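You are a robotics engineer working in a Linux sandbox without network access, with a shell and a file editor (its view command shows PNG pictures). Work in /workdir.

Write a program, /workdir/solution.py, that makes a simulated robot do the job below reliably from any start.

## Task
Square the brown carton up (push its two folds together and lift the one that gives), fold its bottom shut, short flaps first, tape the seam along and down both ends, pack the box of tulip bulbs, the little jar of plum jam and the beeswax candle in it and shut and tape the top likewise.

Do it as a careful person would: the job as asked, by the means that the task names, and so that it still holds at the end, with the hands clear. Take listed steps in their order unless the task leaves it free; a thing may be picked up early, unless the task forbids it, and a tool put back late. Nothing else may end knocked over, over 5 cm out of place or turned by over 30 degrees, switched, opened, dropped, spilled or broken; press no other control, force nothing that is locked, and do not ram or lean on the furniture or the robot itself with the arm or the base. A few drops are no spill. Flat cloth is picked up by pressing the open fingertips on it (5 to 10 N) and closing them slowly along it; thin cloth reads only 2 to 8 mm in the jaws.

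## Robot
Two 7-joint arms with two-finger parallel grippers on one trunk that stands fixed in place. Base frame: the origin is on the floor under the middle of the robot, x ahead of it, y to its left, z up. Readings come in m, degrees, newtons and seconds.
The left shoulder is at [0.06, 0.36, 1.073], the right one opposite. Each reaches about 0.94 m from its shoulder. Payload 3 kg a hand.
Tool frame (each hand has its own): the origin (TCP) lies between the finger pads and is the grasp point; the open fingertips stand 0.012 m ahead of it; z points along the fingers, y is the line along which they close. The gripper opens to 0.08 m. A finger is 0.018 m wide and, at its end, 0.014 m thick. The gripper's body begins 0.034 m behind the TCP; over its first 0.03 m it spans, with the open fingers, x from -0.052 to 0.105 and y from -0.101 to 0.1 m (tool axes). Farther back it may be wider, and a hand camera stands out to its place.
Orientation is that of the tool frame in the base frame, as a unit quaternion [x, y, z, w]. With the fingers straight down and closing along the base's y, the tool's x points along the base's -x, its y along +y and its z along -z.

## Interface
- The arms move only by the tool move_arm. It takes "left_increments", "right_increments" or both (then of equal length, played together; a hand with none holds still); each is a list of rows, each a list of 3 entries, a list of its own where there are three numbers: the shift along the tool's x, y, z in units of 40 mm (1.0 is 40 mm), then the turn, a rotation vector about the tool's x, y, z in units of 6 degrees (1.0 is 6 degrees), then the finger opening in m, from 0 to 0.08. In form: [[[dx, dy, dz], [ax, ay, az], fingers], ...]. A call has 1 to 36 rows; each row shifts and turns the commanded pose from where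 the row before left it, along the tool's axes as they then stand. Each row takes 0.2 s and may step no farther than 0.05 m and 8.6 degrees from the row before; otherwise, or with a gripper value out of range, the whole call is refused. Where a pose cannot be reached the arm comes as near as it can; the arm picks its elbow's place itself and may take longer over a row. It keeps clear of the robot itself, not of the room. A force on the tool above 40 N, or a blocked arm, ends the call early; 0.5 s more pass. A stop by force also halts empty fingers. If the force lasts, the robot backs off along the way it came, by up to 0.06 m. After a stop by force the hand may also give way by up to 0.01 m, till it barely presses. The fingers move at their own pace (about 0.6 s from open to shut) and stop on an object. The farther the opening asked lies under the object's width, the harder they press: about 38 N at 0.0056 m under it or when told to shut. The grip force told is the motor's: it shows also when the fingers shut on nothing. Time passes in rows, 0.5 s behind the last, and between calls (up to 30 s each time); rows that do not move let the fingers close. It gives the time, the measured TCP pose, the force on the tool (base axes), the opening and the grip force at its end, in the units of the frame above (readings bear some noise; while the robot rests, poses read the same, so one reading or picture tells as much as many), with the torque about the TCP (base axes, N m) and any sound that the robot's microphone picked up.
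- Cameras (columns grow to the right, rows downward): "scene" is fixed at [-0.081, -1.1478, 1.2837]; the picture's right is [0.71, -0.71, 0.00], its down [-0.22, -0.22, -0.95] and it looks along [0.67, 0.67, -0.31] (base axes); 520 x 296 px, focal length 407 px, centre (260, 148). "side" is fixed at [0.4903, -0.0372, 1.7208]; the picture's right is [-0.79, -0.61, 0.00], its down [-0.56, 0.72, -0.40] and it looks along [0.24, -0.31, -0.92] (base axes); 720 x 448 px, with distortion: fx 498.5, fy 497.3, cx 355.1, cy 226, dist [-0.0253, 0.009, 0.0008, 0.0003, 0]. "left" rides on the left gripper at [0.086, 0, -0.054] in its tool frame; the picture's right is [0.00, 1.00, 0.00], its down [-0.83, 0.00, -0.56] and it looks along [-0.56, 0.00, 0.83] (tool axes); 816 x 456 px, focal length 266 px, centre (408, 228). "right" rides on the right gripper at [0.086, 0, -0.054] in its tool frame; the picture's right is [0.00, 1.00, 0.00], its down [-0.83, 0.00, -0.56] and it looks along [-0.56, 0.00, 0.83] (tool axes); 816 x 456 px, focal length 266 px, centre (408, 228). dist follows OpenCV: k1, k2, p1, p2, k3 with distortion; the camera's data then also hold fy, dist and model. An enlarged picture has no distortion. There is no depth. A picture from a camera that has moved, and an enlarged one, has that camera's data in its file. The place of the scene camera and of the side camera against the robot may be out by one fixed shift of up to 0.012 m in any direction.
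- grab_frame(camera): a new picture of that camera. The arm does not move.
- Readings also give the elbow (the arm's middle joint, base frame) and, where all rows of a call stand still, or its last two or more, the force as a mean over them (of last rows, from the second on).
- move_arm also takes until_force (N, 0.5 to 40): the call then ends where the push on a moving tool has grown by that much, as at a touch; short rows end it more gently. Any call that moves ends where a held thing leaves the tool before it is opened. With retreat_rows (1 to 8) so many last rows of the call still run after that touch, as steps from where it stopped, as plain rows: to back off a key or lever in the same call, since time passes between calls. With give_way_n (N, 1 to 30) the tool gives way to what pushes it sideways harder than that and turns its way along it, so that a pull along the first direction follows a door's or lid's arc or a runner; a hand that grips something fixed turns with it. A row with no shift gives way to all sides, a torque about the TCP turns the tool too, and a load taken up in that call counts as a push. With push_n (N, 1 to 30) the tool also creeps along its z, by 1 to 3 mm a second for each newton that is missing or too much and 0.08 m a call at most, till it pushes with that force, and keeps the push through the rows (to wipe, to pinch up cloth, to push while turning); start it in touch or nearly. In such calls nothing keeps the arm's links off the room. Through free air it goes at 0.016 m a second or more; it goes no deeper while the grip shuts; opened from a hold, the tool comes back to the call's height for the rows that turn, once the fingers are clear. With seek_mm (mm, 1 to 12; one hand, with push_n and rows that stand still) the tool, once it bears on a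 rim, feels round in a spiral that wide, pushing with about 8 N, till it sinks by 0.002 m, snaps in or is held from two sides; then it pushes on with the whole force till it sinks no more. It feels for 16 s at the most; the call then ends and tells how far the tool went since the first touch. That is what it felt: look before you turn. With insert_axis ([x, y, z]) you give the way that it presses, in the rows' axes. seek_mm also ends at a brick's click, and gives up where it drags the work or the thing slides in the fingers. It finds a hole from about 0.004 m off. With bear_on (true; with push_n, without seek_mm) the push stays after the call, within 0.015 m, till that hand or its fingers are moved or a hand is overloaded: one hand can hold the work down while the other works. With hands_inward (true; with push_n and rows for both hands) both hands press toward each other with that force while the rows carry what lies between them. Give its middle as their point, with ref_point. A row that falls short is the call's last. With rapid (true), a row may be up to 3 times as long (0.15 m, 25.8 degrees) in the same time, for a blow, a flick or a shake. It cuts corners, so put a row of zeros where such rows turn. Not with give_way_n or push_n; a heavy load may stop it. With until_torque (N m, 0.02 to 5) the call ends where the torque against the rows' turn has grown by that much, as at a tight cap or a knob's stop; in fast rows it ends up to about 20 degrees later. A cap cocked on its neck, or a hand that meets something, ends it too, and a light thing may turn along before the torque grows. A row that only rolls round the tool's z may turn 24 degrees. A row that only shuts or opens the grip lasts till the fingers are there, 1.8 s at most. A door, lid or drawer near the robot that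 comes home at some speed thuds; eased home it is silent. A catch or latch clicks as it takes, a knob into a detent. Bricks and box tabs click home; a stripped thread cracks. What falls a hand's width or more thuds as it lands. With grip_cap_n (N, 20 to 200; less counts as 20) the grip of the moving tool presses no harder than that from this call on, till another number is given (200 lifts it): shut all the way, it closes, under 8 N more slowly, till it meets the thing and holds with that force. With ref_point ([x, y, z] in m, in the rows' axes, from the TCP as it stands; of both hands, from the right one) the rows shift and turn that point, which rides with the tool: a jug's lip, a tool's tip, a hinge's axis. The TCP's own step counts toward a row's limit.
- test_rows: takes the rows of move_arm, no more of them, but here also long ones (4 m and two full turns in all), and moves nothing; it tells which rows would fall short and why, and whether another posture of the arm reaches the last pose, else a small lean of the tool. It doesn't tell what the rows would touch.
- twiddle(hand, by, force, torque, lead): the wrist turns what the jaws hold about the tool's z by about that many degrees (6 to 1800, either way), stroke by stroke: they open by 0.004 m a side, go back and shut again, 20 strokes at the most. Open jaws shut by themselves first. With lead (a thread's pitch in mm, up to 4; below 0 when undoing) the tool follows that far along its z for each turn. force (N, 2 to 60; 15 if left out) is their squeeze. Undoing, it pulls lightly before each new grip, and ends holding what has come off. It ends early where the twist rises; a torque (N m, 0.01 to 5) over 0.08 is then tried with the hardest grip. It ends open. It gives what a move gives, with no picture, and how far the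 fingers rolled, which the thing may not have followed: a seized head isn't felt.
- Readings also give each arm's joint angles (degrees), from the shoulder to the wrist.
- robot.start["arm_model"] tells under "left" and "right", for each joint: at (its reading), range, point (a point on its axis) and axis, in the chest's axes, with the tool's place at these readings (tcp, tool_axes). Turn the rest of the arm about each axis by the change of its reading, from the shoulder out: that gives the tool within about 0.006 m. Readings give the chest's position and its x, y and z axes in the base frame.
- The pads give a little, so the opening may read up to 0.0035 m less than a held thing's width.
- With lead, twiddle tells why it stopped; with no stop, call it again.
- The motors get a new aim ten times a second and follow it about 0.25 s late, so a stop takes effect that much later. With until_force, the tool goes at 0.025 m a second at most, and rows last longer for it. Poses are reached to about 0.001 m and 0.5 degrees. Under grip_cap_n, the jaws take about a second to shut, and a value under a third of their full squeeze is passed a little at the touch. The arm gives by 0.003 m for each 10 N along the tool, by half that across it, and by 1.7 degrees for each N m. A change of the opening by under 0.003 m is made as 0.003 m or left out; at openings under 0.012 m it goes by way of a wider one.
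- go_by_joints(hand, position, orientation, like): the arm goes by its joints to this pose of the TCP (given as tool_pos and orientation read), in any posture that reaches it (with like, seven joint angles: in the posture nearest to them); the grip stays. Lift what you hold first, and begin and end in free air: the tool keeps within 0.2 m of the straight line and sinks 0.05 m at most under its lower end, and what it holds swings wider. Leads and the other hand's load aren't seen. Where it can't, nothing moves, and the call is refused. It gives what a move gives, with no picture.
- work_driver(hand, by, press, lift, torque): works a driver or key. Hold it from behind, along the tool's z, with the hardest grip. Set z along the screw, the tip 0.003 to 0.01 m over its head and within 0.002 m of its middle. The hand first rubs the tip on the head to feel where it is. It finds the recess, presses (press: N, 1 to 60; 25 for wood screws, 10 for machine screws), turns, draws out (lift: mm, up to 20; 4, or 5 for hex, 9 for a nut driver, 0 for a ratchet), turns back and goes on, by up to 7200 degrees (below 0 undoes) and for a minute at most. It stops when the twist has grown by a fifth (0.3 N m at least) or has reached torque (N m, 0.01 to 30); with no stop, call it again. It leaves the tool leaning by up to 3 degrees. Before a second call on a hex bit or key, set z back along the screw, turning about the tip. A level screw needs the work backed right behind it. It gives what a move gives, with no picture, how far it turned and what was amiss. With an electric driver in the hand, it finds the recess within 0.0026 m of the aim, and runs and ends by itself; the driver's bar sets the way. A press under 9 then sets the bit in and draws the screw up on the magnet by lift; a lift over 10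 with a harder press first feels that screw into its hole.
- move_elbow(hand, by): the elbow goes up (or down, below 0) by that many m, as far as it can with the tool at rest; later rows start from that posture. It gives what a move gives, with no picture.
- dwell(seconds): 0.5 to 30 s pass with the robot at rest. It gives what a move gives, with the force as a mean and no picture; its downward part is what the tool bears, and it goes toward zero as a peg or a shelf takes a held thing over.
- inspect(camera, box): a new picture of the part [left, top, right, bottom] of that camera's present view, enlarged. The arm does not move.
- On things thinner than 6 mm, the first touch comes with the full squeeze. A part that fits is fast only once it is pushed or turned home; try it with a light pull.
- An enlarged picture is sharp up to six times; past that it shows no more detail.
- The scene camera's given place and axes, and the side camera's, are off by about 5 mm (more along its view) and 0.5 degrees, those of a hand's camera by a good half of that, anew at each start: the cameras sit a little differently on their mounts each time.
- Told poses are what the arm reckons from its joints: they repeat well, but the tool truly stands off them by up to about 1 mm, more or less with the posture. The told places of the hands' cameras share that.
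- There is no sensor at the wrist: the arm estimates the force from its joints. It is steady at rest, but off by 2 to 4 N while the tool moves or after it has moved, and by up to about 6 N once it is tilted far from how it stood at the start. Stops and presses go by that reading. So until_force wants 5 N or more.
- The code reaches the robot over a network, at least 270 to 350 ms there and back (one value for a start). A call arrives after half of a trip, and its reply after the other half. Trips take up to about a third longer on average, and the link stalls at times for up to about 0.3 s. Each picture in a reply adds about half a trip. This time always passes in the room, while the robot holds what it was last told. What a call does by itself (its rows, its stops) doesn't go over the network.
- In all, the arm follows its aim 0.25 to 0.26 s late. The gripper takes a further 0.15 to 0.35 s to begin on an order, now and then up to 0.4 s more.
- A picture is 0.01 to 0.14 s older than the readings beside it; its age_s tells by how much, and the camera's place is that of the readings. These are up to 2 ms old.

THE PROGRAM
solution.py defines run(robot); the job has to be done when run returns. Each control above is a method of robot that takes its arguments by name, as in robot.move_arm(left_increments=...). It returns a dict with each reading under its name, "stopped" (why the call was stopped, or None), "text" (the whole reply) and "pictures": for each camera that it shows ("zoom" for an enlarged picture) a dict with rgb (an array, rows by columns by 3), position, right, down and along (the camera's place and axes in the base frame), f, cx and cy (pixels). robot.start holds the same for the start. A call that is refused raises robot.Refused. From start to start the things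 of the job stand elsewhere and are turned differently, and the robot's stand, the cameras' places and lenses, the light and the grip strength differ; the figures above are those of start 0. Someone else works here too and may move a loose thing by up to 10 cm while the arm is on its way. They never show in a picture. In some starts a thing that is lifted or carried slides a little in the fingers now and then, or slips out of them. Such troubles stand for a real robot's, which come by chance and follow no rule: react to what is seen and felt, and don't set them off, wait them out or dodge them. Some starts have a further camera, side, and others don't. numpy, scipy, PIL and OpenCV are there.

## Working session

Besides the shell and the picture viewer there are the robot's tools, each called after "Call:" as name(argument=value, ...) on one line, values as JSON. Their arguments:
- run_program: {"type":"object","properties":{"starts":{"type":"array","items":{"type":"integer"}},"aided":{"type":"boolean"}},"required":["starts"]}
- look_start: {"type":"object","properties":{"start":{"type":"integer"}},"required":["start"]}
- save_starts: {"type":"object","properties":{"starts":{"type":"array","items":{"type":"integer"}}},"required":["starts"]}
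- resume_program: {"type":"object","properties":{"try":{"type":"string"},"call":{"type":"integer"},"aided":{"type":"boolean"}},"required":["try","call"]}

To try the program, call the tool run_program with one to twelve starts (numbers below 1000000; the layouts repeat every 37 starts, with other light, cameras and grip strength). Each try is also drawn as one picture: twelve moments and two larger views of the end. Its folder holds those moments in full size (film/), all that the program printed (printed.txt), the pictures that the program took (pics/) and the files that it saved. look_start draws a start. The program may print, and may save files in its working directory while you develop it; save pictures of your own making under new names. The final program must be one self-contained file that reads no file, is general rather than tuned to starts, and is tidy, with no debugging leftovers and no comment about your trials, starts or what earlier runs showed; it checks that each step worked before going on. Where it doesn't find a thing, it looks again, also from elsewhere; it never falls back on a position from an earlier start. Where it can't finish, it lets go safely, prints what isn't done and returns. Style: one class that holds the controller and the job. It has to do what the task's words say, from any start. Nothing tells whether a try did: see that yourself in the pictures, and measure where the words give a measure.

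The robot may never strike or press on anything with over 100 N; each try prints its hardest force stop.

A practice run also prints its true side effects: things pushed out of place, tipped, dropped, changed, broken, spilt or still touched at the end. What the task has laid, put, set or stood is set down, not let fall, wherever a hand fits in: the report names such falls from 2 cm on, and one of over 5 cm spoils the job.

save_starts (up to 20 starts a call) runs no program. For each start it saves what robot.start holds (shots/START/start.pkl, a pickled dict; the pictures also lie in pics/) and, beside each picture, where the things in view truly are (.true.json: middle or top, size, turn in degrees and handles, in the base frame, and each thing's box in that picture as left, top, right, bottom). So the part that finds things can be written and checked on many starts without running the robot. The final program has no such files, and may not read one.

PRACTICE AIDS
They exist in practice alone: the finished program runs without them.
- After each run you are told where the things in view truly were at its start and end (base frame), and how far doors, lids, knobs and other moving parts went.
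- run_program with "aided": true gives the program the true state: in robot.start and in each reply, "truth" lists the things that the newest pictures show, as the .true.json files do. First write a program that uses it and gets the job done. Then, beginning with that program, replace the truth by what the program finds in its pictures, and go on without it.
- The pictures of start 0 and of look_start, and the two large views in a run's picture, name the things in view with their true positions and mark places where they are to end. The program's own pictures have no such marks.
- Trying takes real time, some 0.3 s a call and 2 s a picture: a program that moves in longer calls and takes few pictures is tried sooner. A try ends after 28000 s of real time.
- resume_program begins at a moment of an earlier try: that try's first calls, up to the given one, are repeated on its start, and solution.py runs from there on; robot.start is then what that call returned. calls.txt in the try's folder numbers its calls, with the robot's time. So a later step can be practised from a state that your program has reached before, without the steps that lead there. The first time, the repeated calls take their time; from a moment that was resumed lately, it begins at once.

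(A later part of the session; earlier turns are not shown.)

View /workdir/tmp/v.png

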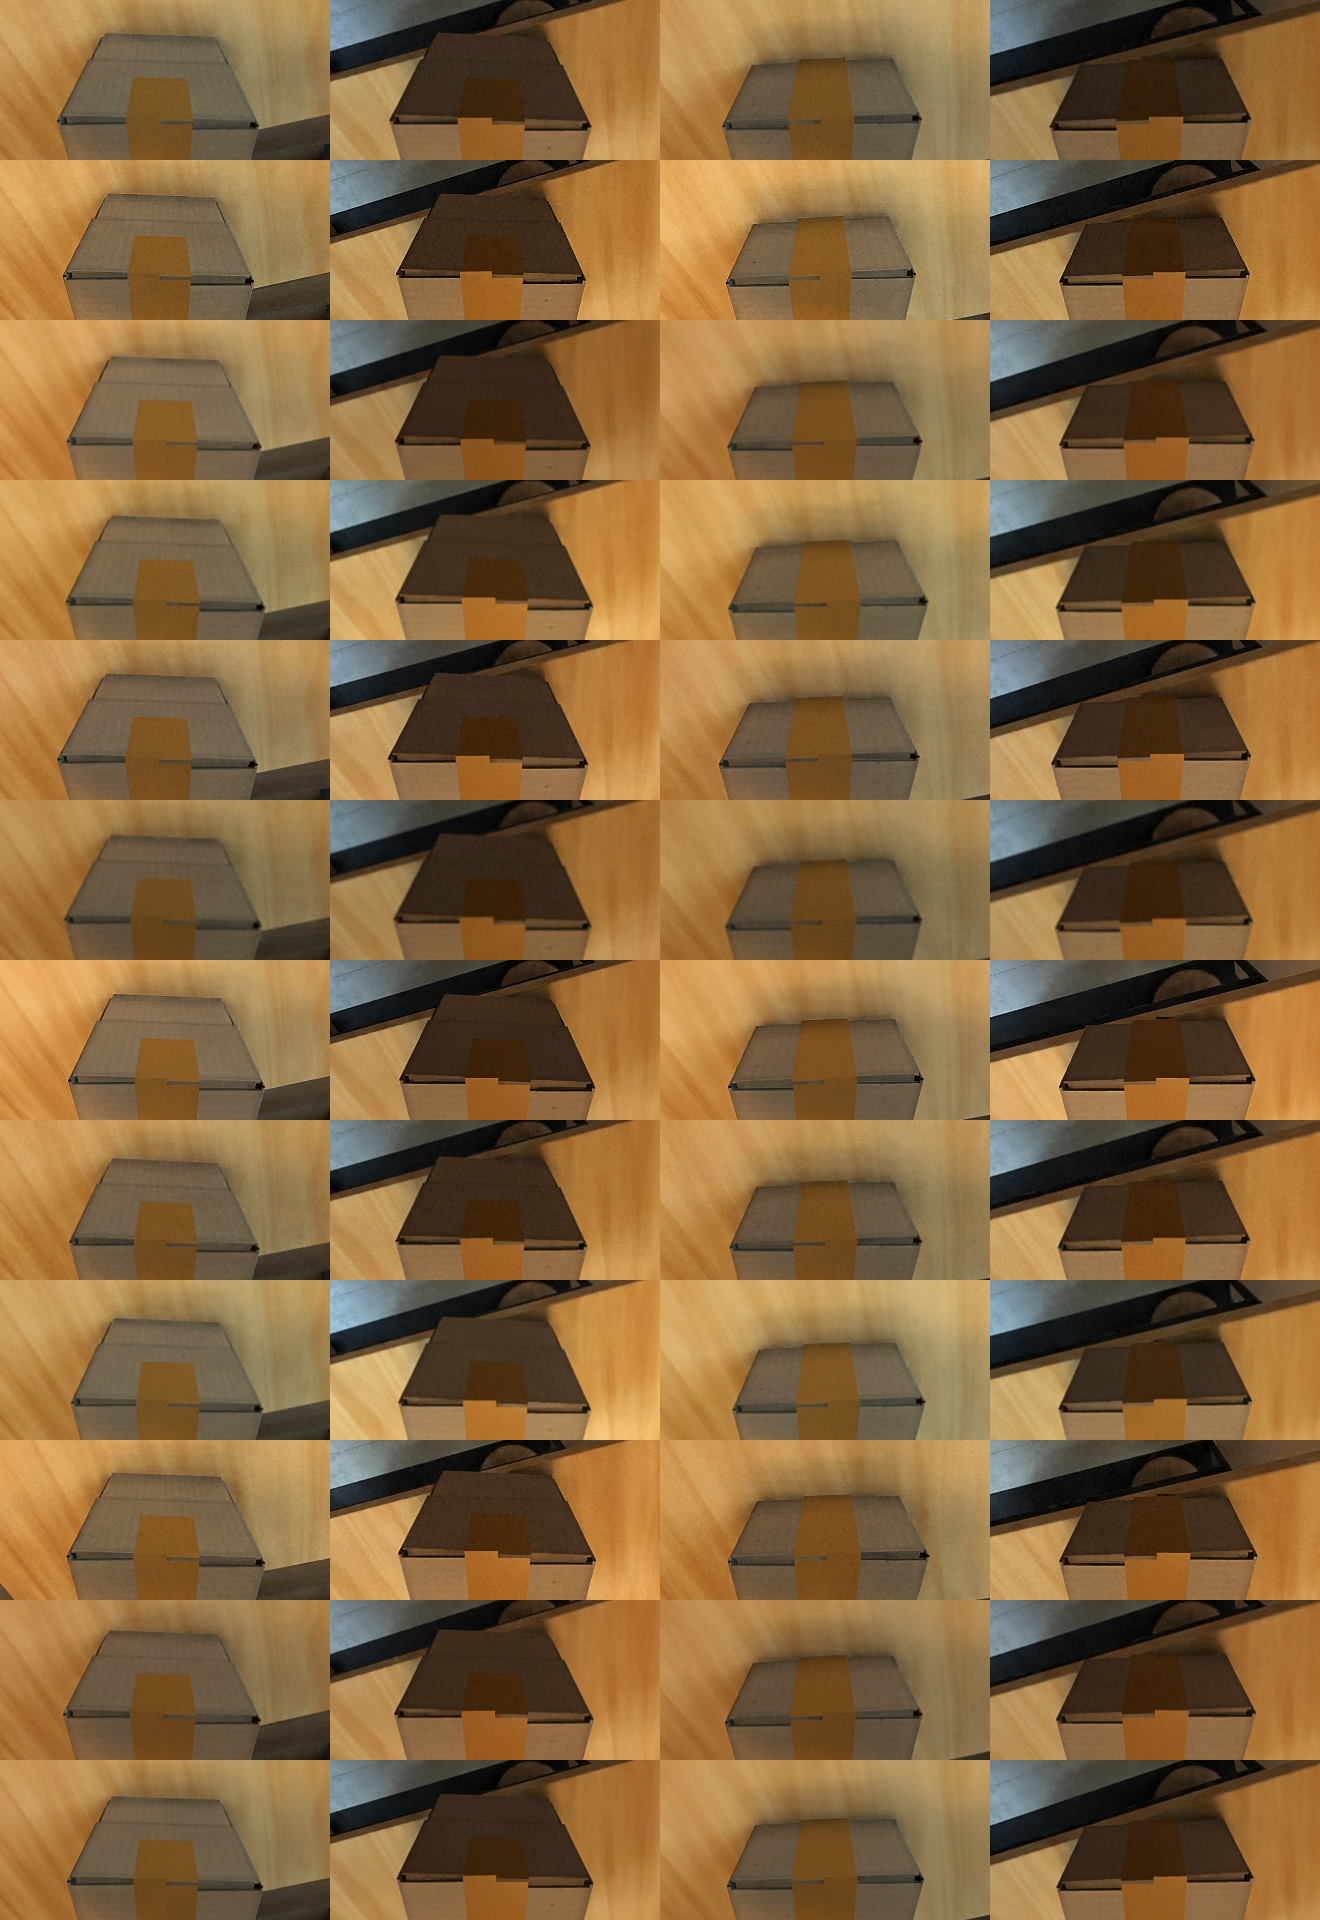

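```bash
cd /workdir && cat src/a_head.py src/a_start.py src/b_motion.py
```

```text
"""Makes up a flat carton, packs it and tapes it shut, with two arms and their hand cameras.

A pose is (position, rotation matrix, finger opening) of a tool in the base frame.
The carton's axes are `a` along its long walls and `n` across them.
"""
import copy
import itertools
import re
from functools import partial
from types import SimpleNamespace

import cv2
import numpy as np
from scipy.optimize import least_squares
from scipy.spatial.transform import Rotation, Slerp

HANDS = ("left", "right")
UP = np.array([0.0, 0.0, 1.0])
TABLE = 0.77
TABLE_TOP = np.array([(x, y, TABLE) for x in np.arange(0.53, 0.96, 0.01) for y in np.arange(-0.84, 0.2, 0.01)])
OPEN = 0.08
TOO_HARD = 3                        # poses rated harder than this are out of reach or lack room
TIP = 0.012                         # the fingertips stand this far ahead of the TCP
# The outline of an open finger's black pad, as the hand's camera sees it; tool frame.
PAD = np.array([(7.6, 39, 10.8), (7.6, 49.7, 10.8), (7.6, 49.7, -5.5), (7.6, 47.1, -5.5),
                (-7.6, 47.1, -5.5), (-7.6, 39, -5.5), (-7.6, 39, 0.5)]) / 1000

# The carton: wall middles from its centre, flap length, card thickness, hinge heights.
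HALF_A, HALF_N, FLAP, CARD = 0.1018, 0.0717, 0.071, 0.003
LONG_WALL, SHORT_WALL, WALL_HEIGHT, SLOT = 0.2, 0.14, 0.096, 0.0034
RIM_BOTTOM_UP, RIM_UPRIGHT, SHORT_DROP = 0.167, 0.098, 0.004
FLOOR = 0.0075
FLAPS = (0, 90, 180, 270)           # the flaps are named by their outward directions from a

# Places where both arms reach well.
FLAT_PLACE, FLAT_YAW = np.array([0.675, -0.18, TABLE]), -90.0
WORK_PLACE, STAND_YAW, TAPE_YAW = np.array([0.633, -0.135, TABLE]), -80.0, -18.0
TURN_PLACE = np.array([0.70, -0.36, TABLE])     # here the gun is turned nose down
WORK_EDGE = -0.425                  # loose things wait to the right of this line, by their height at least

CARTON, TULIPS, JAR, CANDLE, GUN = "carton", "box of tulip bulbs", "jar of plum jam", "beeswax candle", "tape gun"
# Half length, half width, corner radius and height of each loose thing.
SHAPES = {TULIPS: (0.045, 0.026, 0.0, 0.042), JAR: (0.027, 0.027, 0.027, 0.068),
          CANDLE: (0.024, 0.024, 0.024, 0.054), GUN: (0.154, 0.063, 0.02, 0.058)}
PERIODS = {TULIPS: 180, JAR: 360, CANDLE: 180, GUN: 360}    # lying, each looks alike after this turn
# Their parts as seen: x, y, lowest and highest z, then the radius, or the half length and the half width.
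PARTS = {TULIPS: [(0, 0, 0, 0.0416, 0.044, 0.0253)], CANDLE: [(0, 0, 0, 0.052, 0.0237)],
         JAR: [(0, 0, 0, 0.05, 0.0265), (0, 0, 0.055, 0.0665, 0.025)],
         GUN: [(-0.088, -0.0175, 0.017, 0.0425, 0.065, 0.0107), (0.036, 0.01, 0.053, 0.054, 0.0368),
               (0.036, 0.01, 0.005, 0.054, 0.0536), (0.1395, -0.049, 0.005, 0.055, 0.012)]}
PLATE = (0.0125, -0.009, 0.057, 0.058, 0.0525, 0.03)    # face down, the gun looks mirrored, with this on top
# Colours against the table's, as logarithms of red over green, green over blue and brightness, each with its spread.
TINTS = {TULIPS: [((-0.75, 0.12, -0.6), (0.25, 0.2, 0.8))], GUN: [((-0.9, -0.4, -0.6), (0.3, 0.17, 0.8))],
         CANDLE: [((0.02, 0.54, -0.3), (0.15, 0.17, 0.6))],
         JAR: [((0.18, -0.25, -1.0), (0.2, 0.2, 0.4)), ((0.05, 0.4, -0.5), (0.1, 0.17, 0.35))]}
CARD_TINT = [((0.0, -0.11, -0.3), (0.07, 0.09, 0.12))]
# The hand is longer than the carton, so it goes in diagonally and tilted. For each good: its
# place along a and n, the hand's heading from a, its roll and pitch, and how deep it grips.
PACKING = {TULIPS: (0.049, 0.005, -61, 17, 22, 0.016), JAR: (-0.056, 0.031, 66, 17, 15, 0.020),
           CANDLE: (-0.044, -0.030, -67, -17, 14, 0.016)}

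# How the gun can lie: for each roll about its length, the rise of its nose and the height of its middle.
GUN_RESTS = {0: (0, 0.029), 90: (6.4, 0.0455), 180: (4, 0.027), 270: (21.5, 0.0497)}
# On its plate it takes less room than its whole shape: the middle and the shape of its handle and of its head.
GUN_BLOCKS = [((-0.088, -0.0175, 0), (0.066, 0.013, 0.0, 0.044)), ((0.057, 0, 0), (0.097, 0.063, 0.02, 0.058))]
HANDLE = 0.024                                  # the width of the gun's handle
GUN_GRIP = np.array([-0.030, -0.017, 0.03])     # on the handle next to the roll, from the middle of the gun's foot
GUN_END = np.array([-0.138, 0.0175, 0.021])     # on the handle's end when it lies face down
GUN_LENGTH = 0.29                               # from there to the nose
ROLLER = np.array([-0.171, -0.033, 0.0])        # the roller's axle from that grip; x runs to the handle's end
ROLLER_RADIUS, TAPE = 0.012, 0.048              # the tape's width
TAIL = 0.052                                    # the tape goes this far down the ends
CUTTING_LEAN = 38                               # at this lean the blade meets the tape on the near end
GUN_PITCH = 17.5                                # pitched so, the hand's camera braces the handle against the gun's weight


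def unit(v):
    return np.asarray(v, float) / np.linalg.norm(v)


def turn(axis, degrees):
    return Rotation.from_rotvec(unit(axis) * np.radians(degrees)).as_matrix()


def heading(yaw):
    return np.array([np.cos(np.radians(yaw)), np.sin(np.radians(yaw)), 0.0])


def axes(yaw):
    return heading(yaw), heading(yaw + 90)


def wrap(degrees, period=360):
    return (degrees + period / 2) % period - period / 2


def frame(z, x):
    """The rotation whose z axis is z and whose x axis lies nearest to x."""
    z = unit(z)
    x = unit(x - z * (x @ z))
    return np.column_stack([x, np.cross(z, x), z])


def leaning(toward, lean, camera):
    """Fingers down, the wrist leaning `toward` a side by `lean` degrees, the camera on side `camera`."""
    return frame(-UP * np.cos(np.radians(lean)) - toward * np.sin(np.radians(lean)), camera)


def by_tip(tip, rotation, gap):
    return tip - rotation[:, 2] * TIP, rotation, gap


def shifted(pose, by):
    return (pose[0] + by, *pose[1:])


def by_hand(left, right):
    """The list of poses of each hand that is given one pose or several."""
    return {hand: [way] if isinstance(way[0], np.ndarray) else list(way)
            for hand, way in zip(HANDS, (left, right)) if way is not None}


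def together(*pairs):
    """From pairs of poses (left, right), the way of each hand; None for a hand without poses."""
    return [None if way[0] is None else way for way in zip(*pairs)]


def apart(left, right):
    """The two poses drawn apart till both hands have room to turn, or None where they have it."""
    lack = 0.25 - (left[0][1] - right[0][1])
    return (shifted(left, heading(90) * lack / 2), shifted(right, heading(-90) * lack / 2)) if lack > 0.03 else None


def spaced(first, last, step=10):
    return np.linspace(first, last, int(np.ceil(abs(last - first) / step)) + 1)


def angle_between(first, second):
    return np.degrees(Rotation.from_matrix(first.T @ second).magnitude())


def shape_of(name, roll):
    """The shape of a thing that lies rolled by so many degrees about its length."""
    half_a, half_n, _, height = SHAPES[name]
    return (half_a, height / 2, 0.0, 2 * half_n) if roll % 180 else SHAPES[name]


def block_distance(points, middle, yaw, shape):
    """How far the points lie outside an upright block with rounded corners."""
    half_a, half_n, radius, height = shape
    local = np.abs((points - middle) @ np.column_stack(axes(yaw))) - [half_a - radius, half_n - radius]
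    sideways = np.linalg.norm(np.maximum(local, 0), axis=-1) + np.minimum(local.max(-1), 0) - radius
    return np.maximum(sideways, points[..., 2] - TABLE - height)


def hand_underside(gap):
    """Points of the hand that could meet something below it, in the tool frame."""
    fingers = [(x, s * (gap / 2 + y), z) for x in (-0.009, 0.009) for s in (-1, 1)
               for y, z in ((0, TIP), (0.014, TIP), (0.025, -0.021))]
    body = [(x, y, -0.034) for x in (-0.02, 0.02) for y in np.linspace(-0.102, 0.102, 9)]
    fittings = [(x, y, -0.043) for x in (-0.052, 0.075, 0.103) for y in (-0.02, 0.02)]
    wrist = [heading(yaw) * 0.055 + UP * z for yaw in range(0, 360, 45) for z in (-0.12, -0.19, -0.26)]
    return np.array(fingers + body + fittings + wrist)


class CartonPacker:
    """The controller and the job. A step that fails raises RuntimeError."""

    def __init__(self, robot):
        self.robot = robot
        self.state = robot.start
        self.arms = {hand: self.arm_model(hand) for hand in HANDS}
        self.aim = {hand: (*self.pose(hand), OPEN) for hand in HANDS}
        self.held = None                # what the right hand holds
        self.clamping = False           # whether the carton is between both hands
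        self.grasp = None, 0, 0.0       # what it took last, at what pitch and depth
        self.homes = {}                 # where each thing was first taken from
        self.things = {}                # name: (middle of its foot, yaw)
        self.rolls = dict.fromkeys(SHAPES, 0)   # how far a fall has rolled it over
        self.packed = set()
        self.middle = self.yaw = None   # the carton's foot
        self.wall = 2.0                 # the angle between its walls
        self.rim = None                 # height of the upper long flaps' hinges
        self.flaps = {}                 # the upper flaps' angles by outward direction; inward is positive
        self.views = []                 # the newest views of the carton
        self.mount = {hand: (self.state["pictures"][hand]["position"] - self.pose(hand)[0]) @ self.pose(hand)[1] for hand in HANDS}

    # ---------------------------------------------------------------- arms

    def arm_model(self, hand):
        model, chest = self.state["arm_model"][hand], np.array(self.state["chest position"])
        ends = np.radians(model["range"]).T
        ends[0, 3] = np.radians(22)     # the robot does not stretch its elbow any further
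        return {"at": np.radians(model["at"]), "range": ends,
                "point": np.array(model["point"]) + chest, "axis": np.array([unit(x) for x in model["axis"]]),
                "tcp": np.array(model["tcp"]) + chest,
                "tool": Rotation.from_matrix(np.array(model["tool_axes"]).T).as_matrix()}

    def pose(self, hand):
        return (np.array(self.state[hand + "_tool_pos"], float),
                Rotation.from_quat(self.state[hand + "_orientation"]).as_matrix())

    def force(self, hand):
        return np.array(self.state[hand + "_wrist_force"], float)

    def gap(self, hand):
        return self.state[hand + "_finger_gap"]

    def heard(self, sound):
        return re.search(rf"heard:.*\b{sound}\b", self.state["text"]) is not None

    def joints(self, hand):
        return np.radians(self.state[hand + "_joint angles"])

    def forward(self, hand, joints):
        """The tool's position and rotation at these joint angles, and the Jacobian."""
        arm = self.arms[hand]
        turns = Rotation.from_rotvec(arm["axis"] * (joints - arm["at"])[:, None]).as_matrix()
        rotation, shift = np.eye(3), np.zeros(3)
        points, directions = np.zeros((7, 3)), np.zeros((7, 3))
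        for i in range(7):
            points[i], directions[i] = rotation @ arm["point"][i] + shift, rotation @ arm["axis"][i]
            shift = shift + rotation @ (arm["point"][i] - turns[i] @ arm["point"][i])
            rotation = rotation @ turns[i]
        tcp = rotation @ arm["tcp"] + shift
        return tcp, rotation @ arm["tool"], np.vstack([np.cross(directions, tcp - points).T, 0.3 * directions.T])

    def solve(self, hand, pose, joints, rounds=40):
        """Joint angles for the pose, away from the joints' ends, and how strained they are."""
        low, high = self.arms[hand]["range"]
        for left in range(rounds, 0, -1):
            position, rotation, jacobian = self.forward(hand, joints)
            error = np.r_[pose[0] - position, 0.3 * Rotation.from_matrix(pose[1] @ rotation.T).as_rotvec()]
            inverse = jacobian.T @ np.linalg.inv(jacobian @ jacobian.T + 2e-4 * np.eye(6))
            change = inverse @ error
            if left > 8:
                pull = -0.6 * ((2 * joints - low - high) / (high - low)) ** 5
                pull[2] -= 0.08 * joints[2]
                change += pull - inverse @ (jacobian @ pull)
            joints = np.clip(joints + change * min(1, 0.3 / (np.abs(change).max() + 1e-9)), low, high)
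        strain = np.sum(((2 * joints - low - high) / (high - low)) ** 6) + 0.1 * abs(joints[2]) + 0.3 * (joints[5] < 0)
        return joints, strain + 1000 * np.linalg.norm(error)

    def posture(self, hand, pose, then=(), forearm=(0, 80, -80)):
        """The least strained posture for the pose, from which the poses `then` can be followed."""
        reach = pose[0] - self.arms[hand]["point"][0]
        swing = np.degrees(np.arctan2(reach[1], reach[0])) * self.arms[hand]["axis"][0, 2]
        options = []
        for twist, roll in itertools.product(forearm, (-45, 60, -150)):
            first, strain = self.solve(hand, pose, np.radians([swing, 30, 0, 100, twist, 60, roll]))
            joints = first
            for later in then if strain < 3 else ():
                joints, later_strain = self.solve(hand, later, joints, 20)
                strain = max(strain, later_strain)
            options.append((strain, first))
        return min(options, key=lambda option: option[0])

    @staticmethod
    def rows_between(start, end, step, spin):
        return max(np.linalg.norm(end[0] - start[0]) / step, angle_between(start[1], end[1]) / spin)

    def move(self, left=None, right=None, step=0.04, spin=8.0, settle=0, slack=0.004, **options):
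        """Straight moves through a pose or a list of poses for each hand, the hands in step.

        A row goes `step` m and `spin` degrees at most, and a stretched arm may fall short by `slack`.
        Returns whether it ended at an asked-for touch.
        """
        given = by_hand(left, right)
        length = max(map(len, given.values()))
        ways = {hand: [self.aim[hand]] + way + way[-1:] * (length - len(way)) for hand, way in given.items()}
        path = {hand: [] for hand in ways}
        for i in range(length):
            count = max(1, int(np.ceil(max(self.rows_between(*way[i:i + 2], step, spin) for way in ways.values()) - 1e-6)))
            for hand, way in ways.items():
                (start, rotation, _), (end, final, gap) = way[i:i + 2]
                twist = Rotation.from_matrix(rotation.T @ final).as_rotvec()
                path[hand] += [(start + (end - start) * part, rotation @ Rotation.from_rotvec(twist * part).as_matrix(), gap)
                               for part in np.arange(1, count + 1) / count]
        return self.play({hand: poses + poses[-1:] * settle for hand, poses in path.items()}, slack, options)

    def rows(self, hand, poses):
        return [[(before[1].T @ (after[0] - before[0]) / 0.04).tolist(),
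                 (np.degrees(Rotation.from_matrix(before[1].T @ after[1]).as_rotvec()) / 6).tolist(), float(after[2])]
                for before, after in zip([self.aim[hand]] + poses, poses)]

    def in_reach(self, hand, poses):
        return "fall short" not in self.robot.test_rows(**{hand + "_increments": self.rows(hand, poses)})["text"]

    def play(self, path, slack, options):
        total = len(next(iter(path.values())))
        for first in range(0, total, 36):
            rows = {hand + "_increments": self.rows(hand, poses[first:first + 36]) for hand, poses in path.items()}
            self.state = self.robot.move_arm(**rows, **options)
            text, stop = self.state["text"], self.state["stopped"]
            self.aim.update({hand: poses[first:first + 36][-1] for hand, poses in path.items()})
            if stop:
                self.take_stock(HANDS)
                if "as was asked" in stop:
                    return True
                if "left the tool" in stop and self.held is None:
                    done = first + int(re.search(r"row (\d+)", stop).group(1)) - 1
                    return self.move(**{hand: poses[min(done, total - 1):] for hand, poses in path.items()}, **options)
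                raise RuntimeError(stop)
            if "out of reach" in text:
                short = max(np.linalg.norm(self.pose(hand)[0] - self.aim[hand][0]) for hand in path)
                self.take_stock([hand for hand in path if hand + " hand out of reach" in text])
                if short > slack:
                    raise RuntimeError("a pose was out of reach")
        return False

    def take_stock(self, hands):
        """Counts further moves from where the hands really are."""
        self.aim.update({hand: (*self.pose(hand), self.aim[hand][2]) for hand in hands})

    def hover(self, left=None, right=None, step=0.03, **options):
        """A move that ends at rest in free air, where the aim is set right; a load bends the wrist, though."""
        self.move(left, right, step, settle=1, **options)
        for hand in by_hand(left, right):
            position, rotation = self.pose(hand)
            self.aim[hand] = position, self.aim[hand][1] if hand == "right" and self.held else rotation, self.aim[hand][2]

    def travel(self, left=None, right=None, pace=1.0):
        """A move through free air; two hands keep far enough apart to turn.

        Of a list of poses it goes to the first, in a posture that suits the others as well.
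        """
        ways = by_hand(left, right)
        start = len(ways) == 2 and apart(self.aim["left"], self.aim["right"])
        end = len(ways) == 2 and apart(ways["left"][0], ways["right"][0])
        if start:
            self.move(*start, slack=0.05)
        if end:
            self.swing({hand: [pose] + ways[hand] for hand, pose in zip(HANDS, end)}, pace)
            self.hover(ways["left"][0], ways["right"][0], slack=0.03)
        else:
            self.swing(ways, pace)

    def swing(self, ways, pace):
        """Goes along the joints, so that the wrists wind the right way round."""
        parts, curves, postures, count = np.linspace(0, 1, 25), {}, {}, 2
        for hand, (goal, *then) in ways.items():
            start, end = self.joints(hand), self.posture(hand, goal, then)[1]
            positions, rotations, _ = map(np.array, zip(*[self.forward(hand, start + (end - start) * part) for part in parts]))
            for pose, index, share in ((self.aim[hand], 0, 1 - parts), (goal, -1, parts)):
                positions += np.outer(share, pose[0] - positions[index])
                twist = Rotation.from_matrix(pose[1] @ rotations[index].T).as_rotvec()
                rotations = Rotation.from_rotvec(np.outer(share, twist)).as_matrix() @ rotations
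            positions[:, 2] = np.maximum(positions[:, 2], np.linspace(positions[0, 2], positions[-1, 2], 25))
            poses = list(zip(positions, rotations))
            rows = max(self.rows_between(*pair, 0.05 * pace, 8.5 * pace) for pair in zip(poses, poses[1:]))
            count = max(count, int(np.ceil(25 * rows)))
            curves[hand], postures[hand] = (positions, Slerp(parts, Rotation.from_matrix(rotations)), goal[2]), end
        times = np.linspace(0, 1, count + 1)[1:]
        try:
            self.hover(step=0.05, spin=8.59, slack=0.03, **{
                hand: [(np.array([np.interp(t, parts, column) for column in positions.T]), slerp(t).as_matrix(), gap) for t in times]
                for hand, (positions, slerp, gap) in curves.items()})
        except RuntimeError:
            if self.state["stopped"]:
                raise
            for hand, way in ways.items():
                self.by_joints(hand, way[0], postures[hand])

    def by_joints(self, hand, pose, joints):
        """The robot's own way to a pose and a posture."""
        self.state = self.robot.go_by_joints(hand=hand, position=pose[0].tolist(), like=np.degrees(joints).tolist(),
                                             orientation=Rotation.from_matrix(pose[1]).as_quat().tolist())
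        self.take_stock([hand])
        if self.state["stopped"]:
            raise RuntimeError(self.state["stopped"])

    def grip(self, hand, gap, **options):
        self.move(**{hand: (*self.aim[hand][:2], gap)}, **options)

    def rise(self, height, hands=HANDS):
        """Lifts the hands straight up till their TCPs are this high over the table, or the arms are stretched."""
        lifts = {hand: TABLE + height - self.aim[hand][0][2] for hand in hands}
        ways = {hand: shifted(self.aim[hand], UP * lift) for hand, lift in lifts.items() if lift > 0.005}
        if ways:
            self.move(**ways, slack=1.0)

    @staticmethod
    def rest_pose(hand):
        position = {"left": [0.45, 0.30, TABLE + 0.33], "right": [0.53, -0.48, TABLE + 0.33]}[hand]
        return np.array(position), frame(-UP, heading(180)), OPEN
```

```bash
cd /workdir && cat src/c_vision.py; sed -n 1,260p src/d_job.py
```

```text
    # ---------------------------------------------------------------- looking

    def look(self, hand, fingers=False):
        """A view from the hand's camera, without its fingers and what they hold unless these are asked for."""
        position, rotation = self.pose(hand)
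        hidden = [] if fingers else [finger_hull(side, self.gap(hand)) for side in (-1, 1)]
        if hand == "right" and self.held:
            hidden.append(np.array(list(itertools.product((-0.04, 0.04), (-0.027, 0.027), (-0.01, 0.05)))))
        return make_view(self.robot.grab_frame(camera=hand)["pictures"][hand], position + rotation @ self.mount[hand],
                         [position + points @ rotation.T for points in hidden])

    def calibrate(self, hand):
        """Finds how the camera sits on the hand from where it sees the open fingers' pads."""
        view, (position, rotation) = self.look(hand, fingers=True), self.pose(hand)
        pads = position + np.vstack([np.stack([way[:-1], way[1:]], axis=1) for way in (PAD, PAD * [1, -1, 1])]) @ rotation.T

        def figure(shift, eye):
            return pads + shift, np.zeros((0, 4, 3))

        shifts = np.mgrid[-12:13, -12:13, -16:17].reshape(3, -1).T / 1000 @ view.axes.T
        scores = support(view, view.fine, outline(view, figure, np.zeros(3)) + shifts[:, None, None])[0]
        shift = snap([view], figure, shifts[scores.argmax()], np.full(3, 0.003), (3, 2, 2))
        found, length = rating([view], figure, shift)
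        if found > 0.35 * length:
            self.mount[hand] = self.mount[hand] - shift @ rotation

    def shape(self, name):
        return shape_of(name, self.rolls[name])

    def fit_thing(self, name, views, feet, floor=0.0, hiding=()):
        """Looks for a loose thing near these feet, and where it was last seen. Returns (x, y, yaw, roll) or None."""
        fits = []
        for roll in GUN_RESTS if name == GUN else (0, 90):
            figure = thing_figure(name, roll, floor, hiding)
            yaws = range(0, 360, 12) if name == GUN else [0]
            twists = range(-15, 16, 3) if name == GUN else range(0, PERIODS[name], 6) if roll or name == TULIPS else [0]
            boxes = [box for box, _ in thing_parts(name, roll, np.zeros(3), floor)[:2]]
            places = patches(views, TINTS[name], boxes, feet, yaws, 4 if len(feet) > 1000 else 2)
            if name == GUN:             # perhaps only its handle shows its colour, with the roll at either end
                for place in patches(views, TINTS[name], boxes[:1], feet, yaws, 1):
                    places += [place, place + np.r_[2 * (turn(UP, place[2]) @ boxes[0][0])[:2], 180]]
            places += circles(views, boxes[-1], feet, 2) if len(twists) == 1 else []
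            guesses = [slide(views, figure, place, 0.027, twists, 1, 0.003)[0] for place in places]
            guesses = [(values, False) for values in guesses if all_in_view(views, thing_parts(name, roll, values, floor)[:2])]
            if name in self.things and roll == self.rolls[name]:
                guesses.append((np.r_[self.things[name][0][:2], self.things[name][1]], True))
            for values, known in guesses:
                values = snap(views, figure, values, np.array([0.003, 0.003, 3]))
                found, length = rating(views, figure, values)
                edges = found / (length + 60)
                tint = tint_share(views, TINTS[name], filling([box for box, _ in thing_parts(name, roll, values, floor)[:2]]))
                shows = edges > (0.22 if known else 0.28) and tint > 0.1 or known and edges > 0.36
                if shows and np.linalg.norm(feet[:, :2] - values[:2], axis=1).min() < 0.015:
                    fits.append((edges + 0.3 * tint - 0.05 * (roll != self.rolls[name]), (*values, roll), edges, tint))
        self.fits = fits
        return max(fits)[1] if fits else None

    def note_thing(self, name, fit):
        """Takes over a fit, with the yaw that is nearest to the known one. Returns how much that changed."""
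        foot, yaw, roll = np.r_[fit[:2], TABLE], fit[2], fit[3]
        known_foot, known_yaw = self.things.get(name, (foot, yaw))
        twist = wrap(yaw - known_yaw, PERIODS[name]) * (roll > 0 or name in (GUN, TULIPS))
        change = np.linalg.norm(foot - known_foot) + abs(twist) / 1000 + (roll != self.rolls[name])
        self.things[name], self.rolls[name] = (foot, known_yaw + twist), roll
        return change

    def free_table(self, *missing):
        """The places on the table where the missing things could stand."""
        return TABLE_TOP[self.clearance(TABLE_TOP, *missing) > 0.005]

    def fit_near(self, name):
        feet = self.free_table(name)
        return self.fit_thing(name, [self.look("right")], feet[np.linalg.norm(feet - self.things[name][0], axis=1) < 0.13])

    def find_thing(self, name):
        """Looks at a thing from the right hand. Returns how far it is from where it was expected."""
        fit = self.fit_near(name)
        if fit is None:
            raise RuntimeError(f"the {name} is not where it was seen")
        return self.note_thing(name, fit)

    def go_over(self, name):
        """Takes the right hand to where its camera sees a thing whole."""
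        self.travel(right=(self.things[name][0] + (-0.06, 0, 0.22), frame(-UP, heading(180)), OPEN))

    def still_there(self, name):
        fit = self.fit_near(name)
        return fit is not None and np.linalg.norm(self.things[name][0][:2] - fit[:2]) < 0.015

    def carton_figure(self, values, eye):
        boxes = carton_boxes(values, self.rim)
        return box_lines(boxes), boxes

    def carton_values(self):
        return np.r_[self.middle[:2], self.yaw, self.wall, [self.flaps[flap] for flap in FLAPS if self.rim]]

    def fit_carton(self, views, guesses, bent):
        """Fits the carton, the first guess being the likeliest; if it was `bent`, all its angles are tried. Returns whether it is there."""
        def refined(values):
            if bent and self.rim is None:
                values = scan(views, self.carton_figure, values, 3, np.arange(2, 110, 3))
            for flap in range(4 if bent and self.rim else 0):
                values = scan(views, self.carton_figure, values, 4 + flap, np.arange(-126, 91, 4), slice(12 * flap, 12 * flap + 12))
            return snap(views, self.carton_figure, values, np.array([0.003, 0.003, 2, 2, 8, 8, 8, 8])[:len(values)])

        fits = [refined(guess) for guess in guesses]
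        found, length = np.transpose([rating(views, self.carton_figure, values) for values in fits])
        best = np.argmax(found - CHANCE * length + 0.02 * length[0] * (np.arange(len(fits)) == 0))
        self.fits = best, fits, found / (length + 1), length
        values = fits[best]
        expected = self.middle is not None and np.linalg.norm(values[:2] - self.middle[:2]) < 0.01
        if found[best] < (0.15 if expected else 0.2) * length[best] + 100:
            return False
        self.middle, self.yaw, self.wall = np.r_[values[:2], TABLE], values[2], values[3]
        self.flaps = dict(zip(FLAPS, values[4:]))
        return True

    def find_carton(self, hands, bent=False):
        """Looks at the carton from these hands. Returns how far it is from where it was expected."""
        self.views, known = [self.look(hand) for hand in hands], self.carton_values()
        if not self.fit_carton(self.views, [known] + slide(self.views, self.carton_figure, known, 0.11, range(-27, 28, 3), 2, 0.008), bent):
            raise RuntimeError("the carton is not where it was seen")
        return np.linalg.norm(self.middle[:2] - known[:2])

    def find_lying(self, views):
        """Searches the whole table for the carton that does not stand yet."""
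        flat = np.vstack([UP * (TABLE + CARD), np.diag([(LONG_WALL + SHORT_WALL) / 2, WALL_HEIGHT / 2 + FLAP, CARD])])
        places = patches(views, CARD_TINT, [flat], TABLE_TOP[::3], range(-180, 0, 12), 2)
        guesses = [np.r_[x, y, yaw + twist, 2] for x, y, yaw in places for twist in (0, 180)]
        guesses = guesses if self.middle is None else [self.carton_values()] + guesses
        return self.fit_carton(views, [slide(views, self.carton_figure, guess, 0.06, range(-18, 19, 3), 1, 0.006)[0] for guess in guesses], True)

    def find_all(self, views, missing):
        """Returns those of the missing things that these views do not show."""
        for name in list(missing):
            if name == CARTON:
                found = self.find_lying(views)
            else:
                found = self.fit_thing(name, views, self.free_table(*missing))
                if found:
                    self.note_thing(name, found)
            missing = [other for other in missing if other != name or not found]
        return missing

    def survey(self):
        """Looks the table over, from further places as long as something is missing."""
        missing = [name for name in (GUN, TULIPS, CANDLE, JAR) if name not in self.packed] + [CARTON] * (self.rim is None)
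        self.rise(0.3)
        for x, left_y, right_y, pitch in ((0.55, -0.03, -0.52, 0), (0.70, -0.08, -0.42, -20), (0.62, 0.10, -0.64, 12)):
            self.travel(*[(np.array([x, y, TABLE + 0.33]), leaning(heading(0), pitch, heading(180)), OPEN) for y in (left_y, right_y)])
            if self.middle is None:
                for hand in HANDS:
                    self.calibrate(hand)
            missing = self.find_all([self.look(hand) for hand in HANDS], missing)
            if not missing:
                break
        self.travel(left=self.rest_pose("left"))
        for name in set(missing) & set(self.things):
            self.go_over(name)
            missing = self.find_all([self.look("right")], missing)
        if missing == [self.grasp[0]] and self.in_carton(missing[0]):
            self.stow(missing.pop())
        if missing:
            raise RuntimeError("could not find the " + " and the ".join(missing))

    def in_carton(self, name):
        """Whether a good that slipped from the fingers lies in the open carton."""
        if self.rim != RIM_UPRIGHT or name == GUN:
            return False
        self.view_carton()
        feet = TABLE_TOP[block_distance(TABLE_TOP, self.middle, self.yaw, (HALF_A - 0.02, HALF_N - 0.02, 0, 1)) < 0]
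        return self.fit_thing(name, self.views, feet, FLOOR, carton_boxes(self.carton_values(), self.rim)) is not None

    def tape_shares(self, views):
        """How well the tape's two edges show on each half of the seam and down each end."""
        top, shares = self.middle + UP * (self.rim + CARD), []
        boxes = carton_boxes(self.carton_values(), self.rim)[4:8]
        for out in (self.a, -self.a):
            corner = top + out * (HALF_A + CARD)
            for way in ([top, top + out * (HALF_A - 0.005)], [corner - UP * 0.012, corner - UP * 0.036]):
                lines = np.array([np.add(way, self.n * side * TAPE / 2) for side in (1, -1)])
                shifts = np.outer(np.arange(-0.018, 0.0181, 0.0005), self.n)[:, None, None]
                found, length = sum(support(view, view.fine, cut(lines, seen_pieces(view.eye, lines, boxes)) + shifts) for view in views)
                shares.append((found / (length + 1)).max())
        return shares

    # ---------------------------------------------------------------- loose things

    def blocks(self, name):
        foot, yaw = self.things[name]
        parts = GUN_BLOCKS if name == GUN and not self.rolls[GUN] else [((0, 0, 0), self.shape(name))]
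        return [(foot + turn(UP, yaw) @ middle, yaw, shape) for middle, shape in parts]

    def clearance(self, points, *skipped):
        """How far each point lies from the standing carton and from the loose things that are not skipped."""
        blocks = [block for name in self.things if name not in skipped for block in self.blocks(name)]
        blocks += [(self.middle, self.yaw, (HALF_A, HALF_N, 0, self.rim + 0.05))] if self.rim else []
        return np.min([np.ones(points.shape[:-1])] + [block_distance(points, *block) for block in blocks], axis=0)

    def grasp_pose(self, name, foot, yaw, pitch=0, depth=0.0, gap=OPEN):
        """The hand on a thing, its camera toward `yaw` and raised by `pitch` degrees."""
        if name == GUN:
            return foot + turn(UP, yaw) @ GUN_GRIP, leaning(-heading(yaw), GUN_PITCH, -heading(yaw)), min(gap, 0.06)
        return by_tip(foot + UP * (self.shape(name)[3] - depth), leaning(-heading(yaw), pitch, heading(yaw)), gap)

    def ease(self, name, pose):
        """How hard the pose is for the right hand: strain of the arm and lack of room."""
        room = self.clearance(pose[0] + hand_underside(pose[2]) @ pose[1].T, name).min()
        strain = self.posture("right", shifted(pose, UP * 0.15), [pose], forearm=(0,))[0]
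        return strain + 150 * max(0.0, 0.012 - room) + 1000 * max(0.0, -room)

    def best_grasp(self, name, foot, yaw, pitches, depth):
        """How hard the easiest grasp of a thing is, with its twist against the thing and its pitch."""
        twists = [0] if name == GUN else [0, 180] if name == TULIPS or self.rolls[name] else range(0, 360, 30)
        return min((self.ease(name, self.grasp_pose(name, foot, yaw + twist, pitch, depth)) + 0.5 * (pitch != pitches[0]), twist, pitch)
                   for twist in twists for pitch in pitches)

    def reach_for(self, name, pose):
        """Brings the right hand down to pose(foot, yaw) of a thing, looking on the way. Returns whether it got there."""
        def over(height):
            return shifted(pose(*self.things[name]), UP * height)

        high, low = (0.16, 0.05) if name == GUN else (0.12, 0.04)
        self.travel(right=[over(high), over(0)])
        if self.find_thing(name) < 0.02:
            self.hover(right=over(low))
            if self.still_there(name) and not self.move(right=over(0), step=0.005, until_force=7):
                return True
        self.rise(0.18, ["right"])
        return False

    def pick(self, name, pitches=(0,), depth=0.0):
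        """Takes a thing with the right hand, at the first of the pitches if it can, and lifts it."""
        def pose(foot, yaw):
            return shifted(self.grasp_pose(name, foot, yaw + twist, pitch, depth), -heading(yaw) * 0.008 * (name == GUN))

        for _ in range(6):
            _, twist, pitch = self.best_grasp(name, *self.things[name], pitches, depth)
            if name == GUN and not self.gun_is_ready():
                break
            if self.reach_for(name, pose):
                if name == GUN:         # a finger is slid up to the roll, which then braces the grip
                    self.grip("right", HANDLE + 0.003)
                    self.move(right=shifted(self.aim["right"], heading(self.things[GUN][1]) * 0.014), step=0.003, settle=1)
                self.grip("right", 0.0, grip_cap_n=200 if name == GUN else 20)
                if -0.007 < self.gap("right") - (HANDLE if name == GUN else 2 * self.shape(name)[1]) < 0.003:
                    self.held, self.grasp = name, (name, pitch, depth)
                    self.homes.setdefault(name, self.things[name])
                    self.move(right=shifted(self.aim["right"], UP * 0.085), step=0.02, slack=0.03)
                    return
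                self.grip("right", 0.06 if name == GUN else OPEN)
                self.rise(0.18, ["right"])
        raise RuntimeError("could not take hold of the " + name)

    def set_down(self, pose):
        """Lowers what the right hand holds till it stands, and lets it go."""
        self.check_hold()
        self.hover(right=shifted(pose, UP * 0.03), step=0.025)
        self.move(right=shifted(pose, -UP * 0.003), step=0.004, until_force=6)
        self.check_hold()
        self.held = None
        self.grip("right", min(OPEN, self.gap("right") + 0.014))

    def check_hold(self):
        if self.gap("right") < 0.01:
            raise RuntimeError("the fingers have lost their hold")

    def stand_down(self, name, foot, yaw, pitch=0, depth=0.0):
        """Carries the held thing to a place on the table."""
        pose = self.grasp_pose(name, foot, yaw, pitch, depth, 0.0)
        self.travel(right=[shifted(pose, UP * 0.085), pose], pace=0.7)
        self.set_down(pose)
        self.things[name] = foot, yaw
        self.rise(0.18, ["right"])
        self.find_thing(name)

    def hand_on(self, name):
        """Points of the hand as it will take the gun or pack a good."""
        foot, yaw = self.things[name]
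        pitch, depth = PACKING[name][4:] if name in PACKING else (0, 0)
        position, rotation, gap = self.grasp_pose(name, foot, yaw + self.best_grasp(name, foot, yaw, [pitch], depth)[1], pitch, depth)
        return position + hand_underside(gap) @ rotation.T

    def free_spot(self, name, pitch, depth):
        """A place for a good outside the work area, off the flat carton's way there and off the hand's way to other things."""
        half_a, half_n, _, height = shape = self.shape(name)
        base = np.array([(x * half_a, y * half_n, 0) for x, y in itertools.product(np.linspace(-1, 1, 7), repeat=2)])
        ring = base[np.abs(block_distance(base, np.zeros(3), 0, shape)) < 0.005]
        feet = np.array([(x, y, TABLE) for x in np.arange(0.54, 0.805, 0.01) for y in np.arange(-0.69, WORK_EDGE - height, 0.005)])
        hands = np.vstack([self.hand_on(other) for other in (GUN, TULIPS) if other in self.things and other != name])
        options = []
        for yaw in range(0, 360, 45):
            rims = feet[:, None] + ring @ turn(UP, yaw).T
            rooms = [self.clearance(rims, name), WORK_EDGE - height + 0.02 - rims[..., 1], rims[..., 0] - 0.52,
                     np.maximum(block_distance(rims, *self.things[GUN], self.shape(GUN)), 0.02),
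                     block_distance(hands, feet[:, None], yaw, shape) + 0.012]
            rooms += [block_distance(rims, self.middle + (FLAT_PLACE - self.middle) * part, self.yaw, (0.17, 0.119, 0, 0.01))
                      for part in np.linspace(0, 1, 5) if self.rim is None]
            merit = np.interp(np.min([room.min(1) for room in rooms], axis=0), [-0.1, 0.015, 0.035], [-50, 1.5, 3.5]) - 4 * np.abs(feet[:, 0] - 0.68)
            for index in np.argsort(-merit)[:48:8]:
                poses = (self.grasp_pose(name, feet[index], yaw, pitch, depth, 2 * half_n + 0.014),
                         self.grasp_pose(name, feet[index], yaw, *PACKING[name][4:]))
                options.append((sum(self.ease(name, pose) for pose in poses) - merit[index], feet[index], yaw))
        return min(options, key=lambda option: option[0])[1:]

    def put_aside(self, name):
        self.pick(name, (8, 28, -8), 0.02)
        self.stand_down(name, *self.free_spot(*self.grasp), *self.grasp[1:])

    def make_room(self):
        """Stands the goods aside that are where the carton is to be made up."""
        for name in (TULIPS, CANDLE, JAR):
            _, half_n, _, height = self.shape(name)
            if self.things[name][0][1] + half_n > WORK_EDGE - height:
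                self.put_aside(name)

    # ---------------------------------------------------------------- a fallen gun

    def gun_is_ready(self):
        return not self.rolls[GUN] and self.ease(GUN, self.grasp_pose(GUN, *self.things[GUN])) < TOO_HARD

    def make_gun_ready(self):
        for _ in range(6):
            if self.gun_is_ready():
                return
            self.travel(left=self.rest_pose("left"))
            self.recover_gun()
            self.view_carton()

    def recover_gun(self):
        """Lays the gun on its plate again, or drags it into the open where the hand cannot get at it."""
        self.go_over(GUN)
        self.find_thing(GUN)
        roll = self.rolls[GUN]
        grasps = [partial(self.on_end, twist) for twist in (0, 180)] if roll == 180 else [
            partial(self.astride_roll, twist, lean) for twist in (0, 180) for lean in (0, -15, 15)]
        hardness, grasp = min(((self.ease(GUN, grasp(*self.things[GUN])), grasp) for grasp in grasps), key=lambda option: option[0])
        if roll == 0 or hardness > TOO_HARD:
            self.drag_gun()
        elif self.feel_down(grasp(*self.things[GUN])):
            (self.flip_gun if roll == 180 else self.tip_gun)(grasp)
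        self.survey()

    def feel_down(self, pose):
        """Brings the right hand down to a pose from which it hardly sees the gun. Returns whether nothing was in the way."""
        self.travel(right=[shifted(pose, UP * 0.12), pose])
        self.hover(right=shifted(pose, UP * 0.06))
        return not self.move(right=pose, step=0.005, until_force=7)

    def hub(self, foot, yaw):
        return thing_parts(GUN, self.rolls[GUN], np.r_[foot[:2], yaw])[2][0][0]

    def astride_roll(self, twist, lean, foot, yaw):
        return by_tip(self.hub(foot, yaw) + UP * 0.026, leaning(heading(yaw), lean, heading(yaw + twist)), OPEN)

    @staticmethod
    def on_end(twist, foot, yaw):
        return foot + turn(UP, yaw) @ GUN_END, frame(-UP, heading(yaw + twist)), 0.05

    def drag_gun(self):
        """Presses the fingertips on the gun's roll and draws it to the free spot beside the carton."""
        def over_roll(toward, lean, camera, foot, yaw):
            height = (0.0536 if self.rolls[GUN] % 180 else 0.028) + 0.009 * np.sin(np.radians(lean)) + 0.008
            return by_tip(self.hub(foot, yaw) + UP * height, leaning(heading(toward), lean, heading(toward + camera)), 0.015)

        def way(toward, lean, camera):
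            foot, yaw = self.things[GUN]
            twist, away = np.clip(wrap(-yaw, 180), -70, 70), TURN_PLACE + (0.03, -0.01, 0) - foot
            reach = min(1.0, 0.1 / np.linalg.norm(away)) if foot[1] < WORK_EDGE - 0.05 else 1.0
            return [over_roll(toward + twist * part, lean * (1 - part), camera, foot + away * part, yaw + twist * part)
                    for part in np.linspace(0, reach, 7)]

        choice = min(itertools.product((180, 225, 135), (15, 35), (0, 180)), key=lambda choice: sum(self.ease(GUN, pose) for pose in way(*choice)[::3]))
        poses = way(*choice)
        if self.feel_down(poses[0]):
            self.move(right=shifted(poses[0], -UP * 0.02), step=0.003, until_force=7)
            sunk = self.aim["right"][0] - poses[0][0] - UP * 0.003
            self.move(right=[shifted(pose, sunk) for pose in poses], step=0.01, spin=4)

    def tip_gun(self, grasp):
        """Carries the gun that stands on its edge to the free spot and leans it over, so that it settles on its plate."""
        def leant(yaw):
            way = heading(yaw + self.rolls[GUN])
            edge, tilt = TURN_PLACE + heading(-90) * 0.015 - way * 0.06, turn(np.cross(UP, way), 36)
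            position, rotation, _ = grasp(edge - way * 0.025, yaw)
            return edge + tilt @ (position - edge), tilt @ rotation, 0.0

        yaw = min((0, 180), key=lambda yaw: self.ease(GUN, leant(yaw)))
        self.grip("right", 0.0, grip_cap_n=40)
        self.move(right=shifted(self.aim["right"], UP * 0.1), step=0.02, slack=0.05)
        self.travel(right=[shifted(leant(yaw), UP * 0.11), leant(yaw)], pace=0.6)
        self.set_down(leant(yaw))
        position, rotation, _ = self.aim["right"]
        self.move(right=(position - rotation[:, 2] * 0.05, rotation, OPEN), step=0.005)

    def flip_gun(self, grasp):
        """Lifts the gun that lies face down by its handle's end till it hangs, and lays it down the other way round."""
        def laying(angle):
            tilt = np.radians(angle)
            point = TURN_PLACE + GUN_END * (1, -1, 1.2) + GUN_LENGTH * np.array([1.15 * (1 - np.sin(tilt)), 0, np.cos(tilt)])
            return point, leaning(heading(180), np.interp(angle, [50, 85], [30, 0]), -heading(grasp.args[0])), 0.0

        self.grip("right", 0.0, grip_cap_n=20)
        self.move(right=shifted(self.aim["right"], UP * (GUN_LENGTH + 0.04)), step=0.015, slack=0.05)
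        if self.gap("right") > 0.01:
            self.travel(right=[shifted(laying(10), UP * 0.04), laying(90)], pace=0.5)
            self.move(right=[laying(angle) for angle in spaced(10, 90)], step=0.012, spin=4)
        self.grip("right", 0.05)

    # ---------------------------------------------------------------- squaring up

    @property
    def a(self):
        return heading(self.yaw)

    @property
    def n(self):
        return heading(self.yaw + 90)

    def approach(self, ways):
        """Travels over the carton and looks, till it is where the hands expect it. ways() gives their poses."""
        for _ in range(4):
            left, right = ways()
            self.travel(left, right)
            if self.find_carton(list(by_hand(left, right))) < 0.02:
                return
        raise RuntimeError("the carton is not where it was seen")

    def lay_flat(self):
        """Slides the flat carton to its place under the fingertips: with one hand till both reach it."""
        def hands(part, height):
            away, twist = FLAT_PLACE - self.middle, np.clip(wrap(FLAT_YAW - self.yaw), -50, 50)
            tip = self.middle + away * part + UP * (0.0095 + height)
            if not both:
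                return None, by_tip(tip, leaning(heading(180), 8, heading(180)), OPEN)
            reach = 0.12 / max(1.0, 1.2 * abs(heading(-90 - twist / 2) @ self.n))
            out = heading(90 + twist * (part - 0.5))
            return [by_tip(tip + out * reach * side, frame(-UP, out * side), 0.03) for side in (1, -1)]

        for _ in range(6):
            distance = np.linalg.norm(FLAT_PLACE - self.middle)
            if distance < 0.02 and abs(wrap(FLAT_YAW - self.yaw)) < 4:
                return
            both = distance < 0.05
            self.approach(lambda: together(hands(0, 0.14), hands(1, 0)))
```

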